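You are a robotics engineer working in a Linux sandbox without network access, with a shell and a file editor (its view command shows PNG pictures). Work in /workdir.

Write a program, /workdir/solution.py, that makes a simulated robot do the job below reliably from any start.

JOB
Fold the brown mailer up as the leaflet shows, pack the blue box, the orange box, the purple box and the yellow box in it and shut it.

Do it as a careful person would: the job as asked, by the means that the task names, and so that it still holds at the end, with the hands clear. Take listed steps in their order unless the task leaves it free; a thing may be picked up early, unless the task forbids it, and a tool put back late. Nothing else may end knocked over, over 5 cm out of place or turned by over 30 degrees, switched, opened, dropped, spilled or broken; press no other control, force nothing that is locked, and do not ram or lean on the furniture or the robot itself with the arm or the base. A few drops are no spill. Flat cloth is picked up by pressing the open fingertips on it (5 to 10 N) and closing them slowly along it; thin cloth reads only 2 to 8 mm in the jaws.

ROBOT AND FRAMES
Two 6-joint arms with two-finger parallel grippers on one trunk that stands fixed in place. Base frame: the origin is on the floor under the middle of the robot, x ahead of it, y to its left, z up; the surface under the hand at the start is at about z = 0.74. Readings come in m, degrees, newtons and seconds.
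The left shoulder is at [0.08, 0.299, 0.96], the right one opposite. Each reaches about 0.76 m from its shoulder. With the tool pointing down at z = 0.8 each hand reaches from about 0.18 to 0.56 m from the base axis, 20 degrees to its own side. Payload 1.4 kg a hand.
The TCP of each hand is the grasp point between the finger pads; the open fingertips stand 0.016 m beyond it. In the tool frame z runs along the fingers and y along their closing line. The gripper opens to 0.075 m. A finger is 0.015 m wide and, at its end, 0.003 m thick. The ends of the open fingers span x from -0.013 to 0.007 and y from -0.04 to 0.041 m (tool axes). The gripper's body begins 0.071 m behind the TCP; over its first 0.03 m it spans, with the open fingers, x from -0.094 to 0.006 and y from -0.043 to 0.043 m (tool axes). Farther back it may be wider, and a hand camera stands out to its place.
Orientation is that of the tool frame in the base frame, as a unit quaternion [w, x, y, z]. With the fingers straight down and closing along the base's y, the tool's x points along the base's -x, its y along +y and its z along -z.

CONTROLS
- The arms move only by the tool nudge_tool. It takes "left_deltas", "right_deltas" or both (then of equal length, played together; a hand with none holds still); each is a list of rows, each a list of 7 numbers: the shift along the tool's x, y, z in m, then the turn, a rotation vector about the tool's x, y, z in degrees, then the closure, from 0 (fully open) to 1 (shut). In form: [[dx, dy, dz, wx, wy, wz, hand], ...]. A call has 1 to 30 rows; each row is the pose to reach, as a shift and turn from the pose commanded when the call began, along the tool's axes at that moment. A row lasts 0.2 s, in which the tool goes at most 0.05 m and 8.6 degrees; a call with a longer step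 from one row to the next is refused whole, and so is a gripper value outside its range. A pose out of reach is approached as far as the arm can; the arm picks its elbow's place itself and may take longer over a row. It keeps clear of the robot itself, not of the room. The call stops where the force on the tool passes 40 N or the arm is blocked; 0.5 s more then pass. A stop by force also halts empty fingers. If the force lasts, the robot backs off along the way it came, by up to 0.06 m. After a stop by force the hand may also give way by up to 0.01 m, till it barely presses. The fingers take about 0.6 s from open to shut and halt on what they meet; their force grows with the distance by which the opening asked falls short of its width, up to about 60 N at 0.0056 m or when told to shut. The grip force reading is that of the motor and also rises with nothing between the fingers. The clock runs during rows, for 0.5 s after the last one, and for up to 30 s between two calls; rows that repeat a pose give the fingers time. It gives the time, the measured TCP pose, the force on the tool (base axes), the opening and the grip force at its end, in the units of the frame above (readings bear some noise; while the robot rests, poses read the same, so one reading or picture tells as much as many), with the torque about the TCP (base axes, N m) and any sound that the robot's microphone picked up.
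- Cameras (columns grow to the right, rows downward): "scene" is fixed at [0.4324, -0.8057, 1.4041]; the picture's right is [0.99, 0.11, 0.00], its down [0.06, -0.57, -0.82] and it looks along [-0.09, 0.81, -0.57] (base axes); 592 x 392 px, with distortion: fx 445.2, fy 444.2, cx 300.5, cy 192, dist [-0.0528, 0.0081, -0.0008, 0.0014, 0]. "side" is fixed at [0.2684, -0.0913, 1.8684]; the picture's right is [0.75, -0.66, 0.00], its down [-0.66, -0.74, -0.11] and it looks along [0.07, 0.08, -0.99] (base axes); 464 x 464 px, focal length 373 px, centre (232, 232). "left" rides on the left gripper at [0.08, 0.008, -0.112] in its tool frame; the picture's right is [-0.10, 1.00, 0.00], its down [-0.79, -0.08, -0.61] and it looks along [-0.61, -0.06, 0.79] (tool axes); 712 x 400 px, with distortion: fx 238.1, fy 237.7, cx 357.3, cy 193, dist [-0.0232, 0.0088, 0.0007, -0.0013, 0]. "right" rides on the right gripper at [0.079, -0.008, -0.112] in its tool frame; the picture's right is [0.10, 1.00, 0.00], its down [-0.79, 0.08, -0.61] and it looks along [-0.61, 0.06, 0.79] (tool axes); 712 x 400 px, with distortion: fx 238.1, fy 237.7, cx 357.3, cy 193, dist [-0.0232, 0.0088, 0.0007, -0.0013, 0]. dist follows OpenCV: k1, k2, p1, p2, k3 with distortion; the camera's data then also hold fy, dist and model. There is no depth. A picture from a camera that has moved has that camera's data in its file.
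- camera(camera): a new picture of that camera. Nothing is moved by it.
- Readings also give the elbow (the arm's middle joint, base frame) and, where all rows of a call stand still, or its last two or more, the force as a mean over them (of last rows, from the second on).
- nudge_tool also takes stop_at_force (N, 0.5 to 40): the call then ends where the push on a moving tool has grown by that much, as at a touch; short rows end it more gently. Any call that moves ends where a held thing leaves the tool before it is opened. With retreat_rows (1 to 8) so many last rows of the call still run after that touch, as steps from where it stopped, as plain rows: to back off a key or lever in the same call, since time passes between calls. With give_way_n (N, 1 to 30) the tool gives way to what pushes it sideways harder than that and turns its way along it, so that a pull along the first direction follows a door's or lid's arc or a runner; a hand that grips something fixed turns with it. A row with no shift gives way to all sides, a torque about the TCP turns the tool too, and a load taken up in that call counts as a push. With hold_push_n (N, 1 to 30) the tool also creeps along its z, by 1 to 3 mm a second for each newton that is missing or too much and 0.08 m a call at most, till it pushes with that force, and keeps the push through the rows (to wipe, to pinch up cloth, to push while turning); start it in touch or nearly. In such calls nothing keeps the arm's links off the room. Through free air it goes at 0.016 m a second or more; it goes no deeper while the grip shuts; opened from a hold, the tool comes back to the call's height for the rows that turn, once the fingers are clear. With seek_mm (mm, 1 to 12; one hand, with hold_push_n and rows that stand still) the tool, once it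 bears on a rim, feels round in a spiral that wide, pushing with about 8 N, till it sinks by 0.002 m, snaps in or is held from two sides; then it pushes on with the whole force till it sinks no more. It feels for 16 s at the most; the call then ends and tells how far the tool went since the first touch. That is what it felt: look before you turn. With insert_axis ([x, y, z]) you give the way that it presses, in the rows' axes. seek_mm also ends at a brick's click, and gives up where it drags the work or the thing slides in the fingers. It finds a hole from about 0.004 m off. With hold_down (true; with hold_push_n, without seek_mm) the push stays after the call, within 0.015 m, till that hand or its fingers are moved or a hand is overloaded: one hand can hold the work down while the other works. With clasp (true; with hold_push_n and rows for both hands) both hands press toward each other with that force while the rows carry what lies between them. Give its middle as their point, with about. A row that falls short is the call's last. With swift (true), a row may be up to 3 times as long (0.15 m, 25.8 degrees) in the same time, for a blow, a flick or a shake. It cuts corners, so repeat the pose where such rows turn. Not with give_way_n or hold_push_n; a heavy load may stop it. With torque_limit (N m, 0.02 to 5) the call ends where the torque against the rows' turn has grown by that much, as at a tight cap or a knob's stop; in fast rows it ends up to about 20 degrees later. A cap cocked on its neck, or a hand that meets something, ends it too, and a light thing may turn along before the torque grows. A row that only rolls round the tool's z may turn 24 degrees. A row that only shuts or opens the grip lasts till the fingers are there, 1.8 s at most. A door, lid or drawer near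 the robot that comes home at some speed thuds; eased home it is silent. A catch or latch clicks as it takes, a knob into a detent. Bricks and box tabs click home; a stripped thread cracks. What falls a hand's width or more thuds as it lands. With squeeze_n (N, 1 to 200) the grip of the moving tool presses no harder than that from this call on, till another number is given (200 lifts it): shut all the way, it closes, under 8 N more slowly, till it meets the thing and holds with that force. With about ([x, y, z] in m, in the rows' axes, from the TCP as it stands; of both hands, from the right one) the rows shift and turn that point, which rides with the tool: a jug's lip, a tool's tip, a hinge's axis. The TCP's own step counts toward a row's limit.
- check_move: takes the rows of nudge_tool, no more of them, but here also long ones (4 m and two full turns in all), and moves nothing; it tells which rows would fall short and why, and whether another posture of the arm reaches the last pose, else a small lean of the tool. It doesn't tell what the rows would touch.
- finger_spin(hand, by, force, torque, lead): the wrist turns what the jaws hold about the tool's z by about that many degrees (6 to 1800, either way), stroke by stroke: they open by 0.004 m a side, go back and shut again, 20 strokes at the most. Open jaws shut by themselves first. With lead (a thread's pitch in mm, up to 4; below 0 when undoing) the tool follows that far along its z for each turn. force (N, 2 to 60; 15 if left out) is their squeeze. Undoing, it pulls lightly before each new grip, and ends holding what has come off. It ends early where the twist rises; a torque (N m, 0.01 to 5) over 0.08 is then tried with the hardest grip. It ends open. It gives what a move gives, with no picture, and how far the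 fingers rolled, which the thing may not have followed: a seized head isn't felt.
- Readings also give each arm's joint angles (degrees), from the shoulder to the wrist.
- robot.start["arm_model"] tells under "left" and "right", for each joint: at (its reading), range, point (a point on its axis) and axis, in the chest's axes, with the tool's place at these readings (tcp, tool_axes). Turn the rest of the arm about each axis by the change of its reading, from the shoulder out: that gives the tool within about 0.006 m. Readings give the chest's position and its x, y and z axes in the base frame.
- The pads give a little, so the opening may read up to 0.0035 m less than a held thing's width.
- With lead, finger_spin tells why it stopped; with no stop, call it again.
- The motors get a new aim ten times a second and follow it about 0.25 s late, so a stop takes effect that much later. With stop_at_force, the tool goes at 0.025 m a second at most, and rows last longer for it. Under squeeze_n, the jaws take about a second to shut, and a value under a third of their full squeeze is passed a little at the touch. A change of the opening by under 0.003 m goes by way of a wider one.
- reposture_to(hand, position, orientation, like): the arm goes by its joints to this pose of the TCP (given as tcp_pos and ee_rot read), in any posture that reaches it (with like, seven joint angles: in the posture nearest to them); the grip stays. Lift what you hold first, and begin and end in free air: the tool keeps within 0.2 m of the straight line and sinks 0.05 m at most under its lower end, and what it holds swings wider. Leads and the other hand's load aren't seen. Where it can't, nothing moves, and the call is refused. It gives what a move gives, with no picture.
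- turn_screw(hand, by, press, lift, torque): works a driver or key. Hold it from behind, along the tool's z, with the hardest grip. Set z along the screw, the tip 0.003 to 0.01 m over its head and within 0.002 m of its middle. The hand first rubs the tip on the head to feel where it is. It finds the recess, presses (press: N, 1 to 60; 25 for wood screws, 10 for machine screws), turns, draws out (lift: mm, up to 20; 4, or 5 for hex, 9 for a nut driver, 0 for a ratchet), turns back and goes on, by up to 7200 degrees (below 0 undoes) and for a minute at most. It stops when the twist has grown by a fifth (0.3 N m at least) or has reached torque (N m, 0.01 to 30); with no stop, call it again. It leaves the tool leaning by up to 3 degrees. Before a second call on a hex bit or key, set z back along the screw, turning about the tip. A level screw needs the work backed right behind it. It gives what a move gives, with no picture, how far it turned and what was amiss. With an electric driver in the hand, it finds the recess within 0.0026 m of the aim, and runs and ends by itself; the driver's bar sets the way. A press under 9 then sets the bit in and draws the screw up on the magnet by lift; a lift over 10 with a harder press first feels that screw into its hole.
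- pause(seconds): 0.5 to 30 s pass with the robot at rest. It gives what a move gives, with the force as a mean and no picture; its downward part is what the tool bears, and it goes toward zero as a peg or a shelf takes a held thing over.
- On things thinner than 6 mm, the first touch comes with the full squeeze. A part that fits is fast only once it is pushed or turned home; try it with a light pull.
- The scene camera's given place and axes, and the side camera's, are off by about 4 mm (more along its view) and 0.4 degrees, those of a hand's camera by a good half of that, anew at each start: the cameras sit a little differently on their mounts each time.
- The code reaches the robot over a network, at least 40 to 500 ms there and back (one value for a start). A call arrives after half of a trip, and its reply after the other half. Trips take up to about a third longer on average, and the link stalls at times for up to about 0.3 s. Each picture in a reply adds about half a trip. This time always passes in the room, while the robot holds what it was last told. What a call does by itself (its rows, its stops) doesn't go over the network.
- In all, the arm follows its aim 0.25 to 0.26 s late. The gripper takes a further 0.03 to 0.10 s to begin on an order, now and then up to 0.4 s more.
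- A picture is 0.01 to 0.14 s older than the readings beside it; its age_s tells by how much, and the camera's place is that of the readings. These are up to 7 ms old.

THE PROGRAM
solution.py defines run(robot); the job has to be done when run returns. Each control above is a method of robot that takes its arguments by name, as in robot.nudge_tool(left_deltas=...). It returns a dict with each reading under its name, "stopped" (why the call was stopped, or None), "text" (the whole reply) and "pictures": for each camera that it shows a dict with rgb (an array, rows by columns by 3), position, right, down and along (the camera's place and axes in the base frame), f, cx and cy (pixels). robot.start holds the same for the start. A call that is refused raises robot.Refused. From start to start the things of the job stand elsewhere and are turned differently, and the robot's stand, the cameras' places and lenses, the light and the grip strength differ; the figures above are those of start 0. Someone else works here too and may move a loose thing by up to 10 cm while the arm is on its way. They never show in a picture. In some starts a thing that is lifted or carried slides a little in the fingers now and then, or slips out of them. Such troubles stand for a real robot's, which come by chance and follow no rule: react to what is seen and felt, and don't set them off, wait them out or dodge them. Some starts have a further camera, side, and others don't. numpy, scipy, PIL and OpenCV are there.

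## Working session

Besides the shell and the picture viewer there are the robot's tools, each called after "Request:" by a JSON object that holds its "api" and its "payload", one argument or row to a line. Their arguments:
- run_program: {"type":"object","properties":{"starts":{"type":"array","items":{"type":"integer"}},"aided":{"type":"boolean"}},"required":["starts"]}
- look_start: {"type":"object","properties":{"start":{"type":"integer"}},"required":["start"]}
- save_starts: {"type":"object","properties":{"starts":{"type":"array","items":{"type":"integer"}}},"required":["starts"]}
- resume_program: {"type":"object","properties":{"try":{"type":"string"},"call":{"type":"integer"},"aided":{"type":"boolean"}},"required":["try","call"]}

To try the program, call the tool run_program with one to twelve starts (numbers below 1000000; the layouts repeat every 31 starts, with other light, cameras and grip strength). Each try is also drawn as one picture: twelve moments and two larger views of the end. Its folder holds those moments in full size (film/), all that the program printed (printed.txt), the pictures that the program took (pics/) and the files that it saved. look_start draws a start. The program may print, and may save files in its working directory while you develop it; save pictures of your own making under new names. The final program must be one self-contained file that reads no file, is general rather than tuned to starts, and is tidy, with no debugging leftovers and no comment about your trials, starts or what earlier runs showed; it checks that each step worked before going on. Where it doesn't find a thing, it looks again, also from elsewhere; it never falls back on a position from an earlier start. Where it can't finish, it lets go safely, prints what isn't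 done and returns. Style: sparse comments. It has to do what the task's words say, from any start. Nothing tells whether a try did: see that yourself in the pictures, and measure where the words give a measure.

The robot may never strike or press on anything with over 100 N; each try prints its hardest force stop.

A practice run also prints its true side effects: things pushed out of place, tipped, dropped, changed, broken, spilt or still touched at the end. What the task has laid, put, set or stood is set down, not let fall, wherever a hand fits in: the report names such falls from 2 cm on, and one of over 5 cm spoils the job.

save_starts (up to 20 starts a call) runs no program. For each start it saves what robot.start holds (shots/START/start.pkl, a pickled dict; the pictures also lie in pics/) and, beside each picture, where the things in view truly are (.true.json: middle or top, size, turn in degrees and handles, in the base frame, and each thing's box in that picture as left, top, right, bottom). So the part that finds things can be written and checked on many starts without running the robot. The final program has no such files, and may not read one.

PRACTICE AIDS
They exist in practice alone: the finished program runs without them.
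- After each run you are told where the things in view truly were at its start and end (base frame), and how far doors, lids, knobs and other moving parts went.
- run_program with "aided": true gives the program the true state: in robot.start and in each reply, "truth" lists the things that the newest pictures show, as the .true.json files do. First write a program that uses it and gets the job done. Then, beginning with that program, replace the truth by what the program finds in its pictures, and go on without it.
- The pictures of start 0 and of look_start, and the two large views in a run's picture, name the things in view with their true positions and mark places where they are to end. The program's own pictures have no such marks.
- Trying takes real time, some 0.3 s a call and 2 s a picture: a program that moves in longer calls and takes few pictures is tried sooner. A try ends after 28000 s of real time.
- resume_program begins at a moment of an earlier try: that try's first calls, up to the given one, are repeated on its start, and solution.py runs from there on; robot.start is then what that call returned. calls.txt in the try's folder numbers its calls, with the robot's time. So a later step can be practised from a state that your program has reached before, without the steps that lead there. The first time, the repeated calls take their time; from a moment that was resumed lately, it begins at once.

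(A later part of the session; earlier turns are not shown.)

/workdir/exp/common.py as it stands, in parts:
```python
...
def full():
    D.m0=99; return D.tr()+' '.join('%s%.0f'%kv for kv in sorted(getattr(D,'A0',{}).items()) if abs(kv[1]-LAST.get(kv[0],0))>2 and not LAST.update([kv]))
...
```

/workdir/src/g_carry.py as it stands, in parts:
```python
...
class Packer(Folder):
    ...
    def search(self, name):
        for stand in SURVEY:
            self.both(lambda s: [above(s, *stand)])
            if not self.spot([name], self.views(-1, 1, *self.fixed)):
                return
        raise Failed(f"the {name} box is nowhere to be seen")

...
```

Request:
{"api": "run_program", "payload": {
  "starts": [0,1,2,3,5,6,8,9],
  "aided": true
}}

```text
start 0: the program ran to its end; ended at 1369 s after 607 calls; force stops 1, the hardest at 40 N; side effects: none; picture: runs/096_start0/film.png
truly, at the start (base frame, m): brown mailer middle [0.367, 0.074, 0.741], turned -57.0 degrees; blue box middle [0.437, 0.413, 0.757], turned -144.0 degrees; brown mailer inside top [0.37, 0.076, 0.743], turned -57.0 degrees; orange box middle [0.533, 0.366, 0.754], turned -100.0 degrees; purple box middle [0.547, -0.188, 0.754], turned 52.0 degrees; yellow box middle [0.363, -0.308, 0.751], turned 104.0 degrees; brown mailer left back ear middle [0.369, 0.224, 0.741], turned to 0.0 degrees (shut 90.0, open 0.0); brown mailer front wall middle [0.296, 0.029, 0.741], turned to 0.0 degrees (shut 90.0, open 0.0); brown mailer left lid wing middle [0.447, 0.259, 0.741], turned to 0.0 degrees (shut 90.0, open 0.0); brown mailer right front ear middle [0.365, -0.076, 0.741], turned to -0.0 degrees (shut 90.0, open 0.0); brown mailer left wall top middle [0.279,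 0.21, 0.741], turned to 0.0 degrees (shut 90.0, open 0.0); brown mailer left inner wall middle [0.263, 0.235, 0.741], turned to 0.0 degrees (shut 90.0, open 0.0); brown mailer left outer wall middle [0.296, 0.184, 0.741], turned to -0.0 degrees (shut 90.0, open 0.0); brown mailer right outer wall middle [0.438, -0.036, 0.741], turned to -0.0 degrees (shut 90.0, open 0.0); brown mailer back wall middle [0.438, 0.12, 0.741], turned to -0.0 degrees (shut 90.0, open 0.0); brown mailer lid middle [0.507, 0.164, 0.741], turned to -0.0 degrees (shut 90.0, open 0.0)
truly, at the end (base frame, m): brown mailer middle [0.406, -0.002, 0.741], turned -91.0 degrees; blue box middle [0.389, 0.032, 0.76], turned 88.0 degrees; brown mailer inside top [0.41, -0.002, 0.743], turned -91.0 degrees; orange box middle [0.432, 0.035, 0.757], turned -91.0 degrees; purple box middle [0.43, -0.044, 0.757], turned 89.0 degrees; brown mailer left wall top middle [0.409, 0.098, 0.797], turned to 81.6 degrees (shut 90.0, open 0.0); brown mailer right wall top middle [0.404, -0.102, 0.797], turned to 80.8 degrees (shut 90.0, open 0.0); brown mailer left front ear middle [0.376, 0.099, 0.768], turned to 89.5 degrees (shut 90.0, open 0.0); brown mailer left outer wall middle [0.409, 0.101, 0.769], turned to 89.5 degrees (shut 90.0, open 0.0); brown mailer right front ear middle [0.372, -0.101, 0.768], turned to 89.5 degrees (shut 90.0, open 0.0); brown mailer right outer wall middle [0.404, -0.106, 0.769], turned to 89.6 degrees (shut 90.0, open 0.0); brown mailer left inner wall middle [0.408, 0.094, 0.77], turned to 97.5 degrees (shut 90.0, open 0.0); brown mailer left lid wing middle [0.408, 0.09, 0.774], turned to 88.9 degrees (shut 90.0, open 0.0); brown mailer right inner wall middle [0.404,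 -0.099, 0.771], turned to 98.3 degrees (shut 90.0, open 0.0); brown mailer right lid wing middle [0.404, -0.094, 0.774], turned to 89.1 degrees (shut 90.0, open 0.0); brown mailer lid middle [0.406, -0.002, 0.794], turned to 91.0 degrees (shut 90.0, open 0.0)
truly, parts that move: brown mailer left back ear turns from 90 (shut) to 0 (open) degrees: 0 at the start, -78.8 to 150 on the way, 89.5 at the end; brown mailer front wall turns from 90 (shut) to 0 (open) degrees: 0 at the start, 0 to 161.8 on the way, 89 at the end; brown mailer left lid wing turns from 90 (shut) to 0 (open) degrees: 0 at the start, 0 to 163.5 on the way, 88.9 at the end; brown mailer right front ear turns from 90 (shut) to 0 (open) degrees: -0 at the start, -78.9 to 152.5 on the way, 89.5 at the end; brown mailer left wall top turns from 90 (shut) to 0 (open) degrees: 0 at the start, 0 to 100.1 on the way, 81.6 at the end; brown mailer left inner wall turns from 90 (shut) to 0 (open) degrees: 0 at the start, -5.7 to 111.2 on the way, 97.5 at the end; brown mailer left outer wall turns from 90 (shut) to 0 (open) degrees: -0 at the start, -0.1 to 90.4 on the way, 89.5 at the end; brown mailer right outer wall turns from 90 (shut) to 0 (open) degrees: -0 at the start, -0.1 to 90.6 on the way, 89.6 at the end

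start 1: the program ran to its end; ended at 1474 s after 586 calls; force stops 1, the hardest at 40 N; side effects: none; picture: runs/096_start1/film.png
truly, at the start (base frame, m): brown mailer middle [0.363, -0.055, 0.741], turned -78.0 degrees; blue box middle [0.485, 0.222, 0.757], turned 90.0 degrees; brown mailer inside top [0.367, -0.054, 0.743], turned -78.0 degrees; orange box middle [0.466, 0.354, 0.754], turned -106.0 degrees; purple box middle [0.545, -0.231, 0.754], turned -30.0 degrees; yellow box middle [0.418, -0.349, 0.751], turned 141.0 degrees; brown mailer right outer wall middle [0.39, -0.183, 0.741], turned to -0.0 degrees (shut 90.0, open 0.0); brown mailer right front ear middle [0.308, -0.194, 0.741], turned to -0.0 degrees (shut 90.0, open 0.0); brown mailer right wall top middle [0.397, -0.213, 0.741], turned to 0.0 degrees (shut 90.0, open 0.0); brown mailer right inner wall middle [0.403, -0.243, 0.741], turned to 0.0 degrees (shut 90.0, open 0.0); brown mailer right back ear middle [0.47, -0.16, 0.741], turned to 0.0 degrees (shut 90.0, open 0.0); brown mailer front wall middle [0.281, -0.072, 0.741], turned to 0.0 degrees (shut 90.0, open 0.0); brown mailer left inner wall middle [0.324, 0.133, 0.741], turned to 0.0 degrees (shut 90.0, open 0.0); brown mailer left wall top middle [0.33, 0.104, 0.741], turned to 0.0 degrees (shut 90.0, open 0.0); brown mailer left outer wall middle [0.336, 0.074, 0.741], turned to -0.0 degrees (shut 90.0, open 0.0); brown mailer left front ear middle [0.257, 0.05, 0.741], turned to -0.0 degrees (shut 90.0, open 0.0)
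truly, at the end (base frame, m): brown mailer middle [0.375, -0.023, 0.741], turned -79.0 degrees; orange box middle [0.389, 0.025, 0.757], turned -78.0 degrees; purple box middle [0.409, -0.056, 0.757], turned 102.0 degrees; yellow box middle [0.362, -0.083, 0.754], turned -77.0 degrees; brown mailer left wall top middle [0.355, 0.075, 0.797], turned to 88.8 degrees (shut 90.0, open 0.0); brown mailer right wall top middle [0.395, -0.121, 0.796], turned to 93.9 degrees (shut 90.0, open 0.0); brown mailer left lid wing middle [0.354, 0.067, 0.783], turned to 88.7 degrees (shut 90.0, open 0.0); brown mailer left front ear middle [0.323, 0.069, 0.768], turned to 89.5 degrees (shut 90.0, open 0.0); brown mailer left outer wall middle [0.354, 0.079, 0.769], turned to 89.5 degrees (shut 90.0, open 0.0); brown mailer right lid wing middle [0.39, -0.114, 0.783], turned to 89.3 degrees (shut 90.0, open 0.0); brown mailer right front ear middle [0.363, -0.127, 0.768], turned to 89.5 degrees (shut 90.0, open 0.0); brown mailer right outer wall middle [0.395, -0.124, 0.769], turned to 89.5 degrees (shut 90.0, open 0.0); brown mailer left inner wall middle [0.356, 0.072, 0.77], turned to 90.4 degrees (shut 90.0, open 0.0); brown mailer right inner wall middle [0.394, -0.117, 0.769], turned to 85.3 degrees (shut 90.0, open 0.0); brown mailer lid middle [0.375, -0.023, 0.803], turned to 82.1 degrees (shut 90.0, open 0.0); brown mailer tuck flap middle [0.322, -0.034, 0.785], turned to 96.4 degrees (shut 90.0, open 0.0)
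truly, parts that move: brown mailer right outer wall turns from 90 (shut) to 0 (open) degrees: -0 at the start, -0.1 to 90.4 on the way, 89.5 at the end; brown mailer right front ear turns from 90 (shut) to 0 (open) degrees: -0 at the start, -75.2 to 152.9 on the way, 89.5 at the end; brown mailer right wall top turns from 90 (shut) to 0 (open) degrees: 0 at the start, 0 to 100.5 on the way, 93.9 at the end; brown mailer right inner wall turns from 90 (shut) to 0 (open) degrees: 0 at the start, -3.1 to 111.1 on the way, 85.3 at the end; brown mailer right back ear turns from 90 (shut) to 0 (open) degrees: 0 at the start, -78.8 to 145.1 on the way, 89.5 at the end; brown mailer front wall turns from 90 (shut) to 0 (open) degrees: 0 at the start, 0 to 159.9 on the way, 89 at the end; brown mailer left inner wall turns from 90 (shut) to 0 (open) degrees: 0 at the start, -5.7 to 103.7 on the way, 90.4 at the end; brown mailer left wall top turns from 90 (shut) to 0 (open) degrees: 0 at the start, 0 to 100 on the way, 88.8 at the end

start 2: the program ran to its end; ended at 1424 s after 586 calls; force stops 0; side effects: none; picture: runs/096_start2/film.png
truly, at the start (base frame, m): brown mailer middle [0.44, 0.054, 0.741], turned -103.0 degrees; blue box middle [0.383, 0.377, 0.757], turned -138.0 degrees; brown mailer inside top [0.444, 0.053, 0.743], turned -103.0 degrees; orange box middle [0.609, 0.283, 0.754], turned 18.0 degrees; purple box middle [0.306, -0.275, 0.754], turned 67.0 degrees; yellow box middle [0.458, -0.296, 0.751], turned -3.0 degrees; brown mailer right front ear middle [0.333, -0.05, 0.741], turned to -0.0 degrees (shut 90.0, open 0.0); brown mailer left front ear middle [0.387, 0.193, 0.741], turned to -0.0 degrees (shut 90.0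, open 0.0); brown mailer front wall middle [0.359, 0.072, 0.741], turned to 0.0 degrees (shut 90.0, open 0.0); brown mailer right wall top middle [0.405, -0.104, 0.741], turned to 0.0 degrees (shut 90.0, open 0.0); brown mailer right outer wall middle [0.412, -0.074, 0.741], turned to -0.0 degrees (shut 90.0, open 0.0); brown mailer right inner wall middle [0.399, -0.134, 0.741], turned to 0.0 degrees (shut 90.0, open 0.0); brown mailer left outer wall middle [0.469, 0.182, 0.741], turned to -0.0 degrees (shut 90.0, open 0.0); brown mailer left wall top middle [0.476, 0.212, 0.741], turned to 0.0 degrees (shut 90.0, open 0.0); brown mailer left inner wall middle [0.482, 0.241, 0.741], turned to 0.0 degrees (shut 90.0, open 0.0); brown mailer right back ear middle [0.494, -0.086, 0.741], turned to 0.0 degrees (shut 90.0, open 0.0)
truly, at the end (base frame, m): brown mailer middle [0.405, 0.002, 0.741], turned -92.0 degrees; blue box middle [0.387, 0.032, 0.76], turned 88.0 degrees; brown mailer inside top [0.409, 0.002, 0.743], turned -92.0 degrees; orange box middle [0.432, 0.041, 0.757], turned -92.0 degrees; purple box middle [0.425, -0.04, 0.757], turned 88.0 degrees; brown mailer left wall top middle [0.409, 0.102, 0.797], turned to 79.4 degrees (shut 90.0, open 0.0); brown mailer right wall top middle [0.401, -0.098, 0.797], turned to 80.5 degrees (shut 90.0, open 0.0); brown mailer left front ear middle [0.377, 0.104, 0.768], turned to 89.5 degrees (shut 90.0, open 0.0); brown mailer left outer wall middle [0.409, 0.106, 0.769], turned to 89.6 degrees (shut 90.0, open 0.0); brown mailer right outer wall middle [0.4, -0.101, 0.769], turned to 89.6 degrees (shut 90.0, open 0.0); brown mailer right front ear middle [0.369, -0.097, 0.768], turned to 89.5 degrees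 (shut 90.0, open 0.0); brown mailer left inner wall middle [0.409, 0.098, 0.771], turned to 99.7 degrees (shut 90.0, open 0.0); brown mailer left lid wing middle [0.409, 0.094, 0.774], turned to 88.9 degrees (shut 90.0, open 0.0); brown mailer right inner wall middle [0.401, -0.094, 0.771], turned to 98.6 degrees (shut 90.0, open 0.0); brown mailer right lid wing middle [0.401, -0.09, 0.774], turned to 89.1 degrees (shut 90.0, open 0.0); brown mailer lid middle [0.405, 0.002, 0.794], turned to 91.0 degrees (shut 90.0, open 0.0)
truly, parts that move: brown mailer right front ear turns from 90 (shut) to 0 (open) degrees: -0 at the start, -78.9 to 149.1 on the way, 89.5 at the end; brown mailer left front ear turns from 90 (shut) to 0 (open) degrees: -0 at the start, -78.9 to 150.4 on the way, 89.5 at the end; brown mailer front wall turns from 90 (shut) to 0 (open) degrees: 0 at the start, 0 to 161.3 on the way, 89 at the end; brown mailer right wall top turns from 90 (shut) to 0 (open) degrees: 0 at the start, 0 to 99.8 on the way, 80.5 at the end; brown mailer right outer wall turns from 90 (shut) to 0 (open) degrees: -0 at the start, -0.1 to 90.4 on the way, 89.6 at the end; brown mailer right inner wall turns from 90 (shut) to 0 (open) degrees: 0 at the start, -2.4 to 109 on the way, 98.6 at the end; brown mailer left outer wall turns from 90 (shut) to 0 (open) degrees: -0 at the start, -0.1 to 90.5 on the way, 89.6 at the end; brown mailer left wall top turns from 90 (shut) to 0 (open) degrees: 0 at the start, 0 to 99.7 on the way, 79.4 at the end

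start 3: the program ran to its end; ended at 1353 s after 600 calls; force stops 0; side effects: none; picture: runs/096_start3/film.png
truly, at the start (base frame, m): brown mailer middle [0.37, -0.067, 0.741], turned -55.0 degrees; blue box middle [0.466, 0.239, 0.757], turned 107.0 degrees; brown mailer inside top [0.373, -0.064, 0.743], turned -55.0 degrees; orange box middle [0.302, 0.238, 0.754], turned 122.0 degrees; purple box middle [0.27, -0.422, 0.754], turned -116.0 degrees; yellow box middle [0.513, -0.409, 0.751], turned 100.0 degrees; brown mailer left back ear middle [0.367, 0.083, 0.741], turned to 0.0 degrees (shut 90.0, open 0.0); brown mailer left wall top middle [0.278, 0.066, 0.741], turned to 0.0 degrees (shut 90.0, open 0.0); brown mailer left outer wall middle [0.295, 0.041, 0.741], turned to -0.0 degrees (shut 90.0, open 0.0); brown mailer left inner wall middle [0.261, 0.091, 0.741], turned to 0.0 degrees (shut 90.0, open 0.0); brown mailer left lid wing middle [0.444, 0.121, 0.741], turned to 0.0 degrees (shut 90.0, open 0.0); brown mailer left front ear middle [0.231, -0.011, 0.741], turned to -0.0 degrees (shut 90.0, open 0.0); brown mailer back wall middle [0.439, -0.019, 0.741], turned to -0.0 degrees (shut 90.0, open 0.0); brown mailer right front ear middle [0.373, -0.216, 0.741], turned to -0.0 degrees (shut 90.0, open 0.0); brown mailer lid middle [0.507, 0.028, 0.741], turned to -0.0 degrees (shut 90.0, open 0.0); brown mailer front wall middle [0.301, -0.114, 0.741], turned to 0.0 degrees (shut 90.0, open 0.0)
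truly, at the end (base frame, m): brown mailer middle [0.398, 0.0, 0.741], turned -90.0 degrees; blue box middle [0.38, 0.032, 0.76], turned 90.0 degrees; brown mailer inside top [0.402, 0.0, 0.743], turned -90.0 degrees; orange box middle [0.428, 0.037, 0.757], turned 95.0 degrees; purple box middle [0.42, -0.042, 0.757], turned -90.0 degrees; brown mailer left wall top middle [0.398, 0.101, 0.797], turned to 79.9 degrees (shut 90.0, open 0.0); brown mailer right wall top middle [0.398, -0.1, 0.796], turned to 93.9 degrees (shut 90.0, open 0.0); brown mailer right front ear middle [0.366, -0.1, 0.768], turned to 89.5 degrees (shut 90.0, open 0.0); brown mailer right outer wall middle [0.398, -0.103, 0.769], turned to 89.5 degrees (shut 90.0, open 0.0); brown mailer left outer wall middle [0.398, 0.104, 0.769], turned to 89.6 degrees (shut 90.0, open 0.0); brown mailer left front ear middle [0.366, 0.101, 0.768], turned to 89.5 degrees (shut 90.0, open 0.0); brown mailer left inner wall middle [0.398, 0.097, 0.771], turned to 99.2 degrees (shut 90.0, open 0.0); brown mailer right lid wing middle [0.398, -0.092, 0.774], turned to 90.0 degrees (shut 90.0, open 0.0); brown mailer left lid wing middle [0.398, 0.093, 0.774], turned to 88.9 degrees (shut 90.0, open 0.0); brown mailer right inner wall middle [0.398, -0.096, 0.769], turned to 85.3 degrees (shut 90.0, open 0.0); brown mailer lid middle [0.398, 0.0, 0.794], turned to 91.0 degrees (shut 90.0, open 0.0)
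truly, parts that move: brown mailer left back ear turns from 90 (shut) to 0 (open) degrees: 0 at the start, -78.8 to 147.7 on the way, 89.5 at the end; brown mailer left wall top turns from 90 (shut) to 0 (open) degrees: 0 at the start, 0 to 99.1 on the way, 79.9 at the end; brown mailer left outer wall turns from 90 (shut) to 0 (open) degrees: -0 at the start, -0.1 to 90.5 on the way, 89.6 at the end; brown mailer left inner wall turns from 90 (shut) to 0 (open) degrees: 0 at the start, -1.1 to 111 on the way, 99.2 at the end; brown mailer left lid wing turns from 90 (shut) to 0 (open) degrees: 0 at the start, -0.1 to 163.1 on the way, 88.9 at the end; brown mailer left front ear turns from 90 (shut) to 0 (open) degrees: -0 at the start, -78.9 to 147.7 on the way, 89.5 at the end; brown mailer back wall turns from 90 (shut) to 0 (open) degrees: -0 at the start, -0 to 162.7 on the way, 91.4 at the end; brown mailer right front ear turns from 90 (shut) to 0 (open) degrees: -0 at the start, -78.9 to 151.4 on the way, 89.5 at the end

start 5: the program ran to its end; ended at 1275 s after 568 calls; force stops 0; side effects: none; picture: runs/096_start5/film.png
truly, at the start (base frame, m): brown mailer middle [0.328, 0.032, 0.741], turned -102.0 degrees; blue box middle [0.43, 0.297, 0.757], turned -4.0 degrees; brown mailer inside top [0.332, 0.031, 0.743], turned -102.0 degrees; orange box middle [0.603, 0.184, 0.754], turned -43.0 degrees; purple box middle [0.421, -0.238, 0.754], turned 96.0 degrees; yellow box middle [0.333, -0.266, 0.751], turned -62.0 degrees; brown mailer left front ear middle [0.274, 0.171, 0.741], turned to -0.0 degrees (shut 90.0, open 0.0); brown mailer left outer wall middle [0.356, 0.16, 0.741], turned to -0.0 degrees (shut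 90.0, open 0.0); brown mailer left wall top middle [0.363, 0.19, 0.741], turned to 0.0 degrees (shut 90.0, open 0.0); brown mailer front wall middle [0.246, 0.05, 0.741], turned to 0.0 degrees (shut 90.0, open 0.0); brown mailer right outer wall middle [0.3, -0.096, 0.741], turned to -0.0 degrees (shut 90.0, open 0.0); brown mailer right wall top middle [0.293, -0.126, 0.741], turned to 0.0 degrees (shut 90.0, open 0.0); brown mailer left inner wall middle [0.37, 0.219, 0.741], turned to 0.0 degrees (shut 90.0, open 0.0); brown mailer right inner wall middle [0.287, -0.156, 0.741], turned to 0.0 degrees (shut 90.0, open 0.0); brown mailer right back ear middle [0.382, -0.108, 0.741], turned to 0.0 degrees (shut 90.0, open 0.0); brown mailer left back ear middle [0.436, 0.136, 0.741], turned to 0.0 degrees (shut 90.0, open 0.0)
truly, at the end (base frame, m): brown mailer middle [0.406, 0.0, 0.741], turned -91.0 degrees; blue box middle [0.387, 0.029, 0.76], turned -91.0 degrees; brown mailer inside top [0.41, 0.0, 0.743], turned -91.0 degrees; orange box middle [0.432, 0.037, 0.757], turned -89.0 degrees; purple box middle [0.433, -0.042, 0.757], turned 89.0 degrees; brown mailer right wall top middle [0.405, -0.101, 0.796], turned to 93.0 degrees (shut 90.0, open 0.0); brown mailer left wall top middle [0.407, 0.1, 0.797], turned to 79.8 degrees (shut 90.0, open 0.0); brown mailer right front ear middle [0.373, -0.1, 0.768], turned to 89.5 degrees (shut 90.0, open 0.0); brown mailer right outer wall middle [0.405, -0.104, 0.769], turned to 89.5 degrees (shut 90.0, open 0.0); brown mailer left front ear middle [0.375, 0.1, 0.768], turned to 89.5 degrees (shut 90.0, open 0.0); brown mailer left outer wall middle [0.407, 0.103, 0.769], turned to 89.6 degrees (shut 90.0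, open 0.0); brown mailer right lid wing middle [0.405, -0.093, 0.774], turned to 88.9 degrees (shut 90.0, open 0.0); brown mailer right inner wall middle [0.405, -0.097, 0.769], turned to 86.3 degrees (shut 90.0, open 0.0); brown mailer left inner wall middle [0.407, 0.096, 0.771], turned to 99.3 degrees (shut 90.0, open 0.0); brown mailer left lid wing middle [0.407, 0.092, 0.774], turned to 88.9 degrees (shut 90.0, open 0.0); brown mailer lid middle [0.407, 0.0, 0.794], turned to 91.0 degrees (shut 90.0, open 0.0)
truly, parts that move: brown mailer left front ear turns from 90 (shut) to 0 (open) degrees: -0 at the start, -77.6 to 151.6 on the way, 89.5 at the end; brown mailer left outer wall turns from 90 (shut) to 0 (open) degrees: -0 at the start, -0.1 to 90.6 on the way, 89.6 at the end; brown mailer left wall top turns from 90 (shut) to 0 (open) degrees: 0 at the start, 0 to 99.5 on the way, 79.8 at the end; brown mailer front wall turns from 90 (shut) to 0 (open) degrees: 0 at the start, 0 to 160.6 on the way, 89 at the end; brown mailer right outer wall turns from 90 (shut) to 0 (open) degrees: -0 at the start, -0.1 to 90.6 on the way, 89.5 at the end; brown mailer right wall top turns from 90 (shut) to 0 (open) degrees: 0 at the start, 0 to 101.4 on the way, 93 at the end; brown mailer left inner wall turns from 90 (shut) to 0 (open) degrees: 0 at the start, -3.3 to 111.1 on the way, 99.3 at the end; brown mailer right inner wall turns from 90 (shut) to 0 (open) degrees: 0 at the start, -3.2 to 101.5 on the way, 86.3 at the end

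start 6: the program ran to its end; ended at 1409 s after 592 calls; force stops 0; side effects: none; picture: runs/096_start6/film.png
truly, at the start (base frame, m): brown mailer middle [0.38, 0.057, 0.741], turned -78.0 degrees; blue box middle [0.453, 0.329, 0.757], turned 51.0 degrees; brown mailer inside top [0.384, 0.058, 0.743], turned -78.0 degrees; orange box middle [0.591, 0.3, 0.754], turned 28.0 degrees; purple box middle [0.433, -0.343, 0.754], turned 9.0 degrees; yellow box middle [0.514, -0.324, 0.751], turned 166.0 degrees; brown mailer right front ear middle [0.325, -0.082, 0.741], turned to -0.0 degrees (shut 90.0, open 0.0); brown mailer right wall top middle [0.413, -0.101, 0.741], turned to 0.0 degrees (shut 90.0, open 0.0); brown mailer right inner wall middle [0.42, -0.131, 0.741], turned to 0.0 degrees (shut 90.0, open 0.0); brown mailer right outer wall middle [0.407, -0.071, 0.741], turned to -0.0 degrees (shut 90.0, open 0.0); brown mailer front wall middle [0.298, 0.04, 0.741], turned to 0.0 degrees (shut 90.0, open 0.0); brown mailer right back ear middle [0.487, -0.048, 0.741], turned to 0.0 degrees (shut 90.0, open 0.0); brown mailer back wall middle [0.463, 0.075, 0.741], turned to -0.0 degrees (shut 90.0, open 0.0); brown mailer right lid wing middle [0.567, -0.018, 0.741], turned to 0.0 degrees (shut 90.0, open 0.0); brown mailer left front ear middle [0.274, 0.163, 0.741], turned to -0.0 degrees (shut 90.0, open 0.0); brown mailer left inner wall middle [0.341, 0.246, 0.741], turned to 0.0 degrees (shut 90.0, open 0.0)
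truly, at the end (base frame, m): brown mailer middle [0.404, 0.001, 0.741], turned -92.0 degrees; blue box middle [0.388, 0.033, 0.76], turned 88.0 degrees; brown mailer inside top [0.408, 0.0, 0.743], turned -92.0 degrees; orange box middle [0.433, 0.038, 0.757], turned -91.0 degrees; purple box middle [0.429, -0.041, 0.757], turned 88.0 degrees; yellow box middle [0.384, -0.053, 0.754], turned -94.0 degrees; brown mailer right lid wing middle [0.398, -0.092, 0.813], turned to 88.4 degrees (shut 90.0, open 0.0); brown mailer right wall top middle [0.4, -0.1, 0.797], turned to 85.4 degrees (shut 90.0, open 0.0); brown mailer left lid wing middle [0.405, 0.093, 0.813], turned to 89.2 degrees (shut 90.0, open 0.0); brown mailer left wall top middle [0.407, 0.101, 0.797], turned to 80.4 degrees (shut 90.0, open 0.0); brown mailer right outer wall middle [0.4, -0.103, 0.769], turned to 89.5 degrees (shut 90.0, open 0.0); brown mailer left front ear middle [0.376, 0.102, 0.767], turned to 89.5 degrees (shut 90.0, open 0.0); brown mailer left outer wall middle [0.407, 0.104, 0.769], turned to 89.6 degrees (shut 90.0, open 0.0); brown mailer right inner wall middle [0.4, -0.096, 0.77], turned to 93.8 degrees (shut 90.0, open 0.0); brown mailer left inner wall middle [0.407, 0.097, 0.771], turned to 98.7 degrees (shut 90.0, open 0.0); brown mailer tuck flap middle [0.348, 0.002, 0.849], turned to 61.2 degrees (shut 90.0, open 0.0)
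truly, parts that move: brown mailer right front ear turns from 90 (shut) to 0 (open) degrees: -0 at the start, -75.8 to 151.3 on the way, 89.5 at the end; brown mailer right wall top turns from 90 (shut) to 0 (open) degrees: 0 at the start, 0 to 100.4 on the way, 85.4 at the end; brown mailer right inner wall turns from 90 (shut) to 0 (open) degrees: 0 at the start, -6 to 106.8 on the way, 93.8 at the end; brown mailer right outer wall turns from 90 (shut) to 0 (open) degrees: -0 at the start, -0.1 to 90.6 on the way, 89.5 at the end; brown mailer front wall turns from 90 (shut) to 0 (open) degrees: 0 at the start, 0 to 160.1 on the way, 91.4 at the end; brown mailer right back ear turns from 90 (shut) to 0 (open) degrees: 0 at the start, -78.8 to 151.1 on the way, 89.5 at the end; brown mailer back wall turns from 90 (shut) to 0 (open) degrees: -0 at the start, -0 to 162.6 on the way, 91.4 at the end; brown mailer right lid wing turns from 90 (shut) to 0 (open) degrees: 0 at the start, -0.1 to 164.3 on the way, 88.4 at the end

start 8: the program ran to its end; ended at 1334 s after 595 calls; force stops 0; side effects: none; picture: runs/096_start8/film.png
truly, at the start (base frame, m): brown mailer middle [0.461, 0.014, 0.741], turned -58.0 degrees; blue box middle [0.61, 0.316, 0.757], turned 64.0 degrees; brown mailer inside top [0.464, 0.017, 0.743], turned -58.0 degrees; orange box middle [0.43, 0.379, 0.754], turned 144.0 degrees; purple box middle [0.487, -0.268, 0.754], turned 41.0 degrees; yellow box middle [0.464, -0.439, 0.751], turned 135.0 degrees; brown mailer left front ear middle [0.324, 0.076, 0.741], turned to -0.0 degrees (shut 90.0, open 0.0); brown mailer left wall top middle [0.375, 0.152, 0.741], turned to 0.0 degrees (shut 90.0, open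 0.0); brown mailer left inner wall middle [0.359, 0.177, 0.741], turned to 0.0 degrees (shut 90.0, open 0.0); brown mailer left outer wall middle [0.391, 0.126, 0.741], turned to -0.0 degrees (shut 90.0, open 0.0); brown mailer left back ear middle [0.465, 0.164, 0.741], turned to 0.0 degrees (shut 90.0, open 0.0); brown mailer front wall middle [0.39, -0.03, 0.741], turned to 0.0 degrees (shut 90.0, open 0.0); brown mailer back wall middle [0.532, 0.059, 0.741], turned to -0.0 degrees (shut 90.0, open 0.0); brown mailer left lid wing middle [0.543, 0.198, 0.741], turned to 0.0 degrees (shut 90.0, open 0.0); brown mailer right front ear middle [0.457, -0.135, 0.741], turned to -0.0 degrees (shut 90.0, open 0.0); brown mailer lid middle [0.602, 0.103, 0.741], turned to -0.0 degrees (shut 90.0, open 0.0)
truly, at the end (base frame, m): brown mailer middle [0.411, 0.002, 0.741], turned -91.0 degrees; blue box middle [0.394, 0.034, 0.76], turned 90.0 degrees; brown mailer inside top [0.415, 0.002, 0.743], turned -91.0 degrees; orange box middle [0.437, 0.042, 0.757], turned 90.0 degrees; purple box middle [0.437, -0.04, 0.757], turned 90.0 degrees; brown mailer left wall top middle [0.413, 0.103, 0.797], turned to 80.3 degrees (shut 90.0, open 0.0); brown mailer right wall top middle [0.41, -0.098, 0.797], turned to 85.1 degrees (shut 90.0, open 0.0); brown mailer left front ear middle [0.38, 0.103, 0.768], turned to 89.5 degrees (shut 90.0, open 0.0); brown mailer left outer wall middle [0.413, 0.106, 0.769], turned to 89.6 degrees (shut 90.0, open 0.0); brown mailer right front ear middle [0.378, -0.097, 0.768], turned to 89.5 degrees (shut 90.0, open 0.0); brown mailer right outer wall middle [0.41, -0.101, 0.769], turned to 89.5 degrees (shut 90.0, open 0.0); brown mailer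 left inner wall middle [0.413, 0.099, 0.771], turned to 98.9 degrees (shut 90.0, open 0.0); brown mailer left lid wing middle [0.412, 0.095, 0.774], turned to 88.9 degrees (shut 90.0, open 0.0); brown mailer right lid wing middle [0.41, -0.09, 0.774], turned to 88.9 degrees (shut 90.0, open 0.0); brown mailer right inner wall middle [0.41, -0.094, 0.77], turned to 94.1 degrees (shut 90.0, open 0.0); brown mailer lid middle [0.412, 0.002, 0.794], turned to 91.0 degrees (shut 90.0, open 0.0)
truly, parts that move: brown mailer left front ear turns from 90 (shut) to 0 (open) degrees: -0 at the start, -78.9 to 153.3 on the way, 89.5 at the end; brown mailer left wall top turns from 90 (shut) to 0 (open) degrees: 0 at the start, 0 to 99.2 on the way, 80.3 at the end; brown mailer left inner wall turns from 90 (shut) to 0 (open) degrees: 0 at the start, -2.2 to 110 on the way, 98.9 at the end; brown mailer left outer wall turns from 90 (shut) to 0 (open) degrees: -0 at the start, -0.1 to 90.5 on the way, 89.6 at the end; brown mailer left back ear turns from 90 (shut) to 0 (open) degrees: 0 at the start, -78.7 to 147.8 on the way, 89.5 at the end; brown mailer front wall turns from 90 (shut) to 0 (open) degrees: 0 at the start, 0 to 161.4 on the way, 89 at the end; brown mailer back wall turns from 90 (shut) to 0 (open) degrees: -0 at the start, -0 to 162.4 on the way, 91.4 at the end; brown mailer left lid wing turns from 90 (shut) to 0 (open) degrees: 0 at the start, 0 to 163.9 on the way, 88.9 at the end

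start 9: the program ran to its end; ended at 1328 s after 570 calls; force stops 0; side effects: none; picture: runs/096_start9/film.png
truly, at the start (base frame, m): brown mailer middle [0.389, 0.063, 0.741], turned -79.0 degrees; blue box middle [0.495, 0.326, 0.757], turned -93.0 degrees; brown mailer inside top [0.393, 0.064, 0.743], turned -79.0 degrees; orange box middle [0.639, 0.275, 0.754], turned -24.0 degrees; purple box middle [0.523, -0.209, 0.754], turned 57.0 degrees; yellow box middle [0.402, -0.244, 0.751], turned 69.0 degrees; brown mailer left outer wall middle [0.364, 0.192, 0.741], turned to -0.0 degrees (shut 90.0, open 0.0); brown mailer left wall top middle [0.358, 0.222, 0.741], turned to 0.0 degrees (shut 90.0, open 0.0); brown mailer left front ear middle [0.284, 0.17, 0.741], turned to -0.0 degrees (shut 90.0, open 0.0); brown mailer left inner wall middle [0.353, 0.252, 0.741], turned to 0.0 degrees (shut 90.0, open 0.0); brown mailer left back ear middle [0.447, 0.202, 0.741], turned to 0.0 degrees (shut 90.0, open 0.0); brown mailer front wall middle [0.307, 0.048, 0.741], turned to 0.0 degrees (shut 90.0, open 0.0); brown mailer back wall middle [0.472, 0.079, 0.741], turned to -0.0 degrees (shut 90.0, open 0.0); brown mailer right front ear middle [0.332, -0.075, 0.741], turned to -0.0 degrees (shut 90.0, open 0.0); brown mailer left lid wing middle [0.532, 0.205, 0.741], turned to 0.0 degrees (shut 90.0, open 0.0); brown mailer right outer wall middle [0.414, -0.065, 0.741], turned to -0.0 degrees (shut 90.0, open 0.0)
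truly, at the end (base frame, m): brown mailer middle [0.404, -0.002, 0.741], turned -90.0 degrees; blue box middle [0.389, 0.031, 0.76], turned -91.0 degrees; brown mailer inside top [0.408, -0.002, 0.743], turned -90.0 degrees; orange box middle [0.432, 0.042, 0.757], turned -87.0 degrees; purple box middle [0.432, -0.043, 0.757], turned 90.0 degrees; brown mailer right wall top middle [0.404, -0.102, 0.797], turned to 82.2 degrees (shut 90.0, open 0.0); brown mailer left wall top middle [0.405, 0.098, 0.797], turned to 80.0 degrees (shut 90.0, open 0.0); brown mailer right front ear middle [0.372, -0.102, 0.768], turned to 89.5 degrees (shut 90.0, open 0.0); brown mailer right outer wall middle [0.404, -0.106, 0.769], turned to 89.5 degrees (shut 90.0, open 0.0); brown mailer left front ear middle [0.372, 0.098, 0.768], turned to 89.5 degrees (shut 90.0, open 0.0); brown mailer left outer wall middle [0.405, 0.101, 0.769], turned to 89.6 degrees (shut 90.0, open 0.0); brown mailer right inner wall middle [0.404, -0.099, 0.77], turned to 97.0 degrees (shut 90.0, open 0.0); brown mailer right lid wing middle [0.404, -0.094, 0.774], turned to 88.9 degrees (shut 90.0, open 0.0); brown mailer left inner wall middle [0.405, 0.094, 0.771], turned to 99.2 degrees (shut 90.0, open 0.0); brown mailer left lid wing middle [0.405, 0.09, 0.774], turned to 88.9 degrees (shut 90.0, open 0.0); brown mailer lid middle [0.405, -0.002, 0.794], turned to 91.0 degrees (shut 90.0, open 0.0)
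truly, parts that move: brown mailer left outer wall turns from 90 (shut) to 0 (open) degrees: -0 at the start, -0.1 to 90.4 on the way, 89.6 at the end; brown mailer left wall top turns from 90 (shut) to 0 (open) degrees: 0 at the start, 0 to 104.6 on the way, 80 at the end; brown mailer left front ear turns from 90 (shut) to 0 (open) degrees: -0 at the start, -77.3 to 150.1 on the way, 89.5 at the end; brown mailer left inner wall turns from 90 (shut) to 0 (open) degrees: 0 at the start, -5.9 to 111.3 on the way, 99.2 at the end; brown mailer left back ear turns from 90 (shut) to 0 (open) degrees: 0 at the start, -78.8 to 151.7 on the way, 89.5 at the end; brown mailer front wall turns from 90 (shut) to 0 (open) degrees: 0 at the start, 0 to 160.5 on the way, 89 at the end; brown mailer back wall turns from 90 (shut) to 0 (open) degrees: -0 at the start, -0 to 162.6 on the way, 83.5 at the end; brown mailer right front ear turns from 90 (shut) to 0 (open) degrees: -0 at the start, -77.3 to 147.3 on the way, 89.5 at the end
```

```bash
cd /workdir && ./all 6
```

```text
### runs/096_start0
559 press_lid -1 M(1 2 1) F90 L82 T97
563 seat_lid -1 M(1 2 1) L91 T89 |571#125 0.87 L-8 T-5
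576 seat_lid -1 M(1 3 1) |583#129 0.86 L-8 T-6
588 seat_lid -1 M(1 3 1) |595#133 0.86 L-8 T-5
600 seat_lid -1 M(1 2 1) |607#137 0.86 L-8 T-6
EXC Failed('the crease lid does not stay folded') [('body', 1854), ('shut', 1688), ('insist', 1586)]
### runs/096_start1
546 let_go stopped in row 4 (left hand): the force on the tool passed its limit a |555#122 0.53 B-5 lt-8 li+8 rt-13 ri+13
561 tuck_flap -1 M(1 -5 1) B86 L66 T126
562 press_lid -1 M(1 -5 1) F89 L91 T89
566 seat_lid -1 M(1 -5 1) B91 L78 T99 |574#126 0.89 T-18 lt-8 li+8 rt-13 ri+13
579 seat_lid -1 M(-1 -2 0) L82 T96 |586#130 0.88 T-14 lt-8 li+8 rt-13 ri+13
EXC Failed('the crease lid does not stay folded') [('body', 1854), ('shut', 1688), ('insist', 1586)]
### runs/096_start2
538 press_lid -1 M(-4 -2 1) F89 L91 T89
542 seat_lid -1 M(-4 -2 1) |550#121 0.85 L-8 T-6
555 seat_lid -1 M(-4 -1 1) |562#125 0.86 L-9 T-5
567 seat_lid -1 M(-3 -2 1) |574#129 0.86 L-8 T-6
579 seat_lid -1 M(-3 -2 1) |586#133 0.85 L-8 T-5
EXC Failed('the crease lid does not stay folded') [('body', 1854), ('shut', 1688), ('insist', 1586)]
### runs/096_start3
552 press_lid -1 M(-3 -6 0) L80 T101
556 seat_lid -1 M(-3 -6 0) F89 L91 T89 |564#125 0.86 L-8 T-6 rt-14 ri+13
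569 seat_lid -1 M(-2 -6 0) |576#129 0.85 L-8 T-5 rt-14 ri+13
581 seat_lid -1 M(-2 -6 0) |588#133 0.85 L-8 T-5 rt-14 ri+13
593 seat_lid -1 M(-2 -6 0) |600#137 0.86 L-9 rt-14 ri+13
EXC Failed('the crease lid does not stay folded') [('body', 1854), ('shut', 1688), ('insist', 1586)]
### runs/096_start5
520 press_lid -1 M(0 2 0) L64 T105
524 seat_lid -1 M(0 2 0) F89 L91 T89 |532#117 0.87 L-8 T-5 rt-13 ri+12
537 seat_lid -1 M(0 3 -1) |544#121 0.88 L-8 T-5 rt-13 ri+12
549 seat_lid -1 M(0 3 -1) |556#125 0.88 L-8 T-5 rt-13 ri+12
561 seat_lid -1 M(1 3 -1) |568#129 0.87 L-9 T-5 rt-13 ri+12
EXC Failed('the crease lid does not stay folded') [('body', 1854), ('shut', 1688), ('insist', 1586)]
### runs/096_start6
561 press_lid -1 M(0 5 0) L78 T61
565 seat_lid -1 M(0 5 0) L53 |573#125 0.81 
579 tuck_flap -1 M(-1 5 0) L82 T76
580 press_lid -1 M(-1 5 0) L78 T61
584 seat_lid -1 M(-1 5 0) L53 |592#129 0.86 
EXC Failed('the crease lid does not stay folded') [('body', 1854), ('shut', 1688), ('insist', 1586)]
### runs/096_start8
547 press_lid -1 M(-3 8 0) F89 L91 T89
551 seat_lid -1 M(-3 8 0) ri94 rt85 |559#124 0.86 L-9 T-5
564 seat_lid -1 M(-3 9 0) |571#128 0.87 L-9 T-6
576 seat_lid -1 M(-3 9 0) |583#132 0.87 L-8 T-6
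588 seat_lid -1 M(-4 8 0) |595#136 0.86 L-9 T-6 rt-5
EXC Failed('the crease lid does not stay folded') [('body', 1854), ('shut', 1688), ('insist', 1586)]
### runs/096_start9
522 press_lid -1 M(1 -1 0) L69 T104
526 seat_lid -1 M(1 -1 0) F89 L91 T89 |534#117 0.86 L-8 T-6
539 seat_lid -1 M(2 1 0) |546#121 0.89 L-8 T-5
551 seat_lid -1 M(2 0 0) |558#125 0.88 L-8 T-5
563 seat_lid -1 M(1 0 0) |570#129 0.88 L-8 T-6
EXC Failed('the crease lid does not stay folded') [('body', 1854), ('shut', 1688), ('insist', 1586)]
09:31:56
```

```bash
cd /workdir && cat > an <<'E'
#!/usr/bin/env python3
import sys,glob,re,collections
p=sys.argv[1] if len(sys.argv)>1 else sorted(glob.glob('runs/*'))[-1][5:8]
usual=dict(raise_inner=2,break_walls=1,lift_lid=1,fold_back=1,fold_front=1,tuck_ears=2,square_walls=1,raise_outer=2,roll_side=2,fold_wing=2,fold_flap=1,lower_in=4,lower_lid=1,tuck_flap=1,press_lid=1,seat_lid=1,survey=1)
for d in sorted(glob.glob('runs/'+p+'*')):
    L=[l for l in open(d+'/dev.txt') if not l.startswith('   pic')]
    c=collections.Counter(l.split()[1] for l in L if re.match(r'\d+ [a-z]',l))
    print(d[9:],' '.join('%s×%d'%kv for kv in c.items() if usual.get(kv[0])!=kv[1]),'|',' '.join(re.sub(r'\s+',' ',l.split('lower_in')[1]).replace('True','').replace('.','').replace(' yaw ','').strip() for l in L if 'lower_in' in l and 'EXC' not in l),*[l.strip()[:110] for l in L if 'EXC' in l or 'let_go' in l or 'clicks' in l and 'clicks 2' not in l],sep=' ')
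    for l in open(d+'/full.txt'):
        m=re.search(r'(the \w+ \w+ leant.*|heard: (?!click).*|stopped in.{50}|\w+ hand out of reach.{100})',l)
        if m: print('     ',l.split()[0],m[1][:140])
E
chmod +x an; ./an; ./all 100 150 096_start0 | head -32
```

```text
start0 drag×1 carry×2 fold_front×3 let_go×1 seat_lid×4 | [-374 244 16 ]0 [406 257 16 ]0 [-347 -176 19 ]-1 [ 513 -191 13 ]-1 249 let_go stopped in row 13 (right hand): the force on the tool passed its limit EXC Failed('the crease lid does not stay folded') [('body', 1854), ('shut', 1688), ('insist', 1586)]
      226 stopped in row 7 (left hand): the held thing left the tool; 
      227 stopped in row 12 (left hand): the held thing left the tool;
      248 stopped in row 13 (right hand): the force on the tool passed
      357 stopped in row 6 (left hand): the held thing left the tool; 
      358 stopped in row 6 (left hand): the held thing left the tool; 
start1 drag×1 carry×2 tuck_flap×3 press_lid×2 seat_lid×3 let_go×1 | [-43 23 16]0 [39 25 16]0 [-32 -21 19]0 [ 54 -21 13]0 546 let_go stopped in row 4 (left hand): the force on the tool passed its limit a EXC Failed('the crease lid does not stay folded') [('body', 1854), ('shut', 1688), ('insist', 1586)]
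      322 stopped in row 6 (left hand): the held thing left the tool; 
      351 stopped in row 6 (right hand): the held thing left the tool;
      352 stopped in row 9 (right hand): the held thing left the tool;
      528 stopped in row 10 (left hand): the held thing left the tool;
      545 stopped in row 4 (left hand): the force on the tool passed i
start2 drag×1 carry×2 fold_flap×2 seat_lid×4 | [-409 256 16 ]0 [413 215 16 ]0 [-294 -19 19 ]0 [ 608 -209 13 ]-1 EXC Failed('the crease lid does not stay folded') [('body', 1854), ('shut', 1688), ('insist', 1586)]
      319 stopped in row 6 (left hand): the held thing left the tool; 
      348 stopped in row 6 (right hand): the held thing left the tool;
start3 drag×3 carry×2 seat_lid×4 | [-36 19 16]0 [42 22 16]0 [-32 -18 19]0 [ 56 -18 13]0 EXC Failed('the crease lid does not stay folded') [('body', 1854), ('shut', 1688), ('insist', 1586)]
start5 drag×1 carry×2 seat_lid×4 | [-374 244 16 ]2 [415 267 16 ]0 [-296 -205 19 ]0 [ 533 -181 13 ]0 EXC Failed('the crease lid does not stay folded') [('body', 1854), ('shut', 1688), ('insist', 1586)]
start6 drag×1 carry×2 tuck_flap×4 press_lid×4 seat_lid×4 | [-38 28 16]1 [42 27 16]0 [-31 -17 19]0 [ 56 -17 13]-1 EXC Failed('the crease lid does not stay folded') [('body', 1854), ('shut', 1688), ('insist', 1586)]
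start8 drag×1 carry×2 fold_front×2 fold_flap×2 seat_lid×4 | [-404 223 16 ]1 [415 267 16 ]1 [-317 -186 19 ]1 [ 513 -181 13 ]0 EXC Failed('the crease lid does not stay folded') [('body', 1854), ('shut', 1688), ('insist', 1586)]
      213 stopped in row 7 (left hand): the held thing left the tool; 
      358 stopped in row 6 (right hand): the held thing left the tool;
start9 drag×1 carry×2 seat_lid×4 | [-44 24 16]0 [40 28 16]0 [-33 -15 19]-1 [ 49 -15 13]0 EXC Failed('the crease lid does not stay folded') [('body', 1854), ('shut', 1688), ('insist', 1586)]
      319 stopped in row 6 (left hand): the held thing left the tool; 
      320 stopped in row 9 (left hand): the held thing left the tool; 
      321 stopped in row 9 (left hand): the held thing left the tool; 
### runs/096_start0
28 survey M(2 2 1) 
96 drag M(88 -21 -29) 
123 raise_inner 1 M(-1 2 0) ri4 rt55 |130#33 0.92 
152 raise_inner -1 M(2 2 0) lt48 |159#37 0.92 
167 break_walls M(1 1 0) B16 F34 lt55 |174#41 0.94 
181 lift_lid M(1 3 0) B31 |188#45 0.79 
201 fold_back M(0 1 0) B82 lbe-44 rbe-44 rt50 |208#49 0.79 
213 carry 0 M(0 4 0) rt55 |220#53 0.78 
232 fold_front M(-2 11 -3) F76 |241#57 0.74 lfe+18
248 fold_front M(-1 5 -1) F147 lfe-32 rfe-32
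249 let_go stopped in row 13 (right hand): the force on the tool passed its limit |258#61 0.70 
268 fold_front M(0 5 0) F97 lbe-42 lfe-45 rfe-45 |275#65 0.73 
280 carry 0 M(1 3 0) |287#69 0.75 
300 tuck_ears 1 M(0 4 1) F82 rbe88 rfe89 |307#73 0.77 
320 tuck_ears -1 M(0 3 1) B77 lbe88 lfe88 |327#77 0.73 
337 square_walls M(0 4 1) B92 F92 |344#81 0.72 
353 raise_outer -1 M(1 3 1) lo42 lt51
364 roll_side -1 M(2 5 0) clicks 2 li98 lo90 lt82 |374#85 0.75 lfe-5 lt-7
383 raise_outer 1 M(1 3 0) ro43 rt49
395 roll_side 1 M(0 4 0) clicks 2 ri99 ro90 rt80 |403#89 0.78 rt-7
417 fold_wing 1 M(0 4 0) rw89 |424#93 0.81 
438 fold_wing -1 M(1 3 0) lw88 |445#97 0.81 
455 fold_flap -1 M(2 4 0) B83 L-20 T68 rbe90 |462#101 0.83 
481 lower_in True [-37.4  24.4  16. ] yaw 0
501 lower_in True [40.6 25.7 16. ] yaw 0
521 lower_in True [-34.7 -17.6  19. ] yaw -1
541 lower_in True [ 51.3 -19.1  13. ] yaw -1 |549#121 0.75 L+6
555 lower_lid -1 M(1 2 1) B91 L30
558 tuck_flap -1 M(1 2 1) L58 T127
559 press_lid -1 M(1 2 1) F90 L82 T97
563 seat_lid -1 M(1 2 1) L91 T89 |571#125 0.87 L-8 T-5
```

```bash
cd /workdir && for n in 0 1 2 3 5 6 8 9; do echo "# $n $(grep -m1 fold_flap runs/096_start$n/dev.txt)"; awk '/-- lower_lid/{f=1} f&&/^[0-9]/{print; if(++c==8) exit}' runs/096_start$n/full.txt | sed -n '2p;4,7p' | cut -c1-110; done
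```

```text
# 0 455 fold_flap -1 M(2 4 0) B83 L-20 T68 rbe90
554 L(-12 -16 98.6)e(3 7 3)F(2 4 1)g75 B91 BL153 L61 stops so far: 1, the hardest at 40 N
556 L(-14 -16 159.7)e(1 -1 0)F(1 1 1)g39  stops so far: 1, the hardest at 40 N
557 L(-13 -39 80.9)e(2 6 4)F(1 0 2)g39 BL146 L55 T123 stops so far: 1, the hardest at 40 N
558 L(-12 -37 73.5)e(3 10 11)F(0 -2 4)g39 BL149 L58 T127 stops so far: 1, the hardest at 40 N
559 L(-18 -18 73.4)e(-3 1 -3)F(-2 -2 -1)g55 BL174 F90 L82 T97 stops so far: 1, the hardest at 40 N
# 1 420 fold_flap -1 M(0 -3 0) B84 L-21 T70
519 L(-13 -12 100.4)e(2 10 5)F(3 4 3)g75 B91 BL150 L58 rt82
521 L(-14 -15 160.0)e(1 0 1)F(0 0 2)g39 ri96
522 L(-13 -33 84.1)e(2 11 8)F(1 0 2)g39 BL140 L49 T129
523 L(-12 -22 83.0)e(3 25 21)F(1 2 4)g38 BL134 L42 T133
524 L(-12 25 91.9)e(3 44 16)F(-2 1 -1)g59 M(1 -12 2 y5) BL122 L31 T121 rt84
# 2 416 fold_flap -1 M(-3 -1 0) B83 L-21 T70
532 L(-13 -20 95.9)e(2 2 0)F(2 3 2)g75 B91 BL155 L64
534 L(-15 -15 160.7)e(0 -1 1)F(2 3 1)g39 
535 L(-14 -43 76.2)e(1 1 0)F(1 0 1)g39 BL150 L59 T121
536 L(-14 -42 67.1)e(1 5 5)F(0 -2 4)g39 BL153 L62 T125
537 L(-19 -23 68.5)e(-4 -4 -6)F(0 0 -1)g55 BL182 F89 L91 T89
# 3 448 fold_flap -1 M(-1 -6 0) B85 L-25 T71 ri85 rt94
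547 L(-15 -15 99.6)e(0 7 4)F(2 5 2)g73 B91 BL151 L60
549 L(-15 -15 161.0)e(0 -1 2)F(1 1 2)g39 
550 L(-13 -35 83.3)e(2 9 7)F(1 0 2)g39 BL142 L51 T126
551 L(-13 -32 76.7)e(2 14 15)F(-1 -1 4)g39 T130
552 L(-18 -16 74.3)e(-3 3 -2)F(0 2 0)g54 BL172 L80 T101
# 5 416 fold_flap -1 M(1 4 0) B85 L-23 T70 ri87 rt93
515 L(-13 -16 99.1)e(2 6 4)F(1 3 2)g75 B91 BL152 L60
517 L(-15 -16 160.3)e(0 -1 1)F(1 1 2)g39 
518 L(-15 -38 80.3)e(0 7 4)F(2 0 2)g39 BL145 L54 T124
519 L(-14 -37 73.1)e(1 10 11)F(1 -1 3)g39 BL147 L56 T128
520 L(-11 3 84.4)e(4 22 8)F(1 3 0)g55 BL155 L64 T105
# 6 419 fold_flap -1 M(-1 7 0) B83 L-21 T70
518 L(-16 -16 98.8)e(-1 7 3)F(1 4 2)g75 B91 BL151 L60 ri98 rt81
520 L(-14 -13 159.9)e(1 2 1)F(1 1 2)g39 
521 L(-15 -38 80.3)e(0 6 4)F(1 0 1)g39 BL145 L53 T126
522 L(-15 -36 70.7)e(0 10 9)F(0 -2 6)g39 BL149 L57 T129
523 L(-11 7 86.2)e(4 26 10)F(1 3 1)g55 BL153 L61 T110 ri96 rt83
# 8 426 fold_flap -1 M(-3 9 0) B83 L-21 T69 rbe90
542 L(-13 -19 96.5)e(2 3 1)F(3 4 2)g74 B91 BL154 L63 T71 rt82
544 L(-15 -14 160.5)e(0 0 1)F(2 1 1)g38 ri96
545 L(-14 -43 78.0)e(1 2 2)F(1 0 2)g39 BL149 L58 T119
546 L(-14 -43 67.1)e(1 4 5)F(1 -3 5)g39 BL154 L63 T121
547 L(-16 -22 73.1)e(-1 -2 -3)F(0 -1 -3)g56 BL182 F89 L91 T89 rt84
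# 9 418 fold_flap -1 M(0 0 0) B84 L-22 T71 rbe90
517 L(-14 -18 98.8)e(1 5 3)F(3 4 2)g73 B91 BL153 L61
519 L(-19 -12 159.9)e(-4 3 1)F(0 1 2)g38 
520 L(-14 -38 81.5)e(1 6 5)F(3 0 1)g39 BL145 L53 T126
521 L(-14 -37 73.2)e(1 10 11)F(-1 -1 4)g39 BL147 L56 T129
522 L(-12 -3 82.5)e(3 16 6)F(1 2 -1)g55 BL160 L69 T104
```

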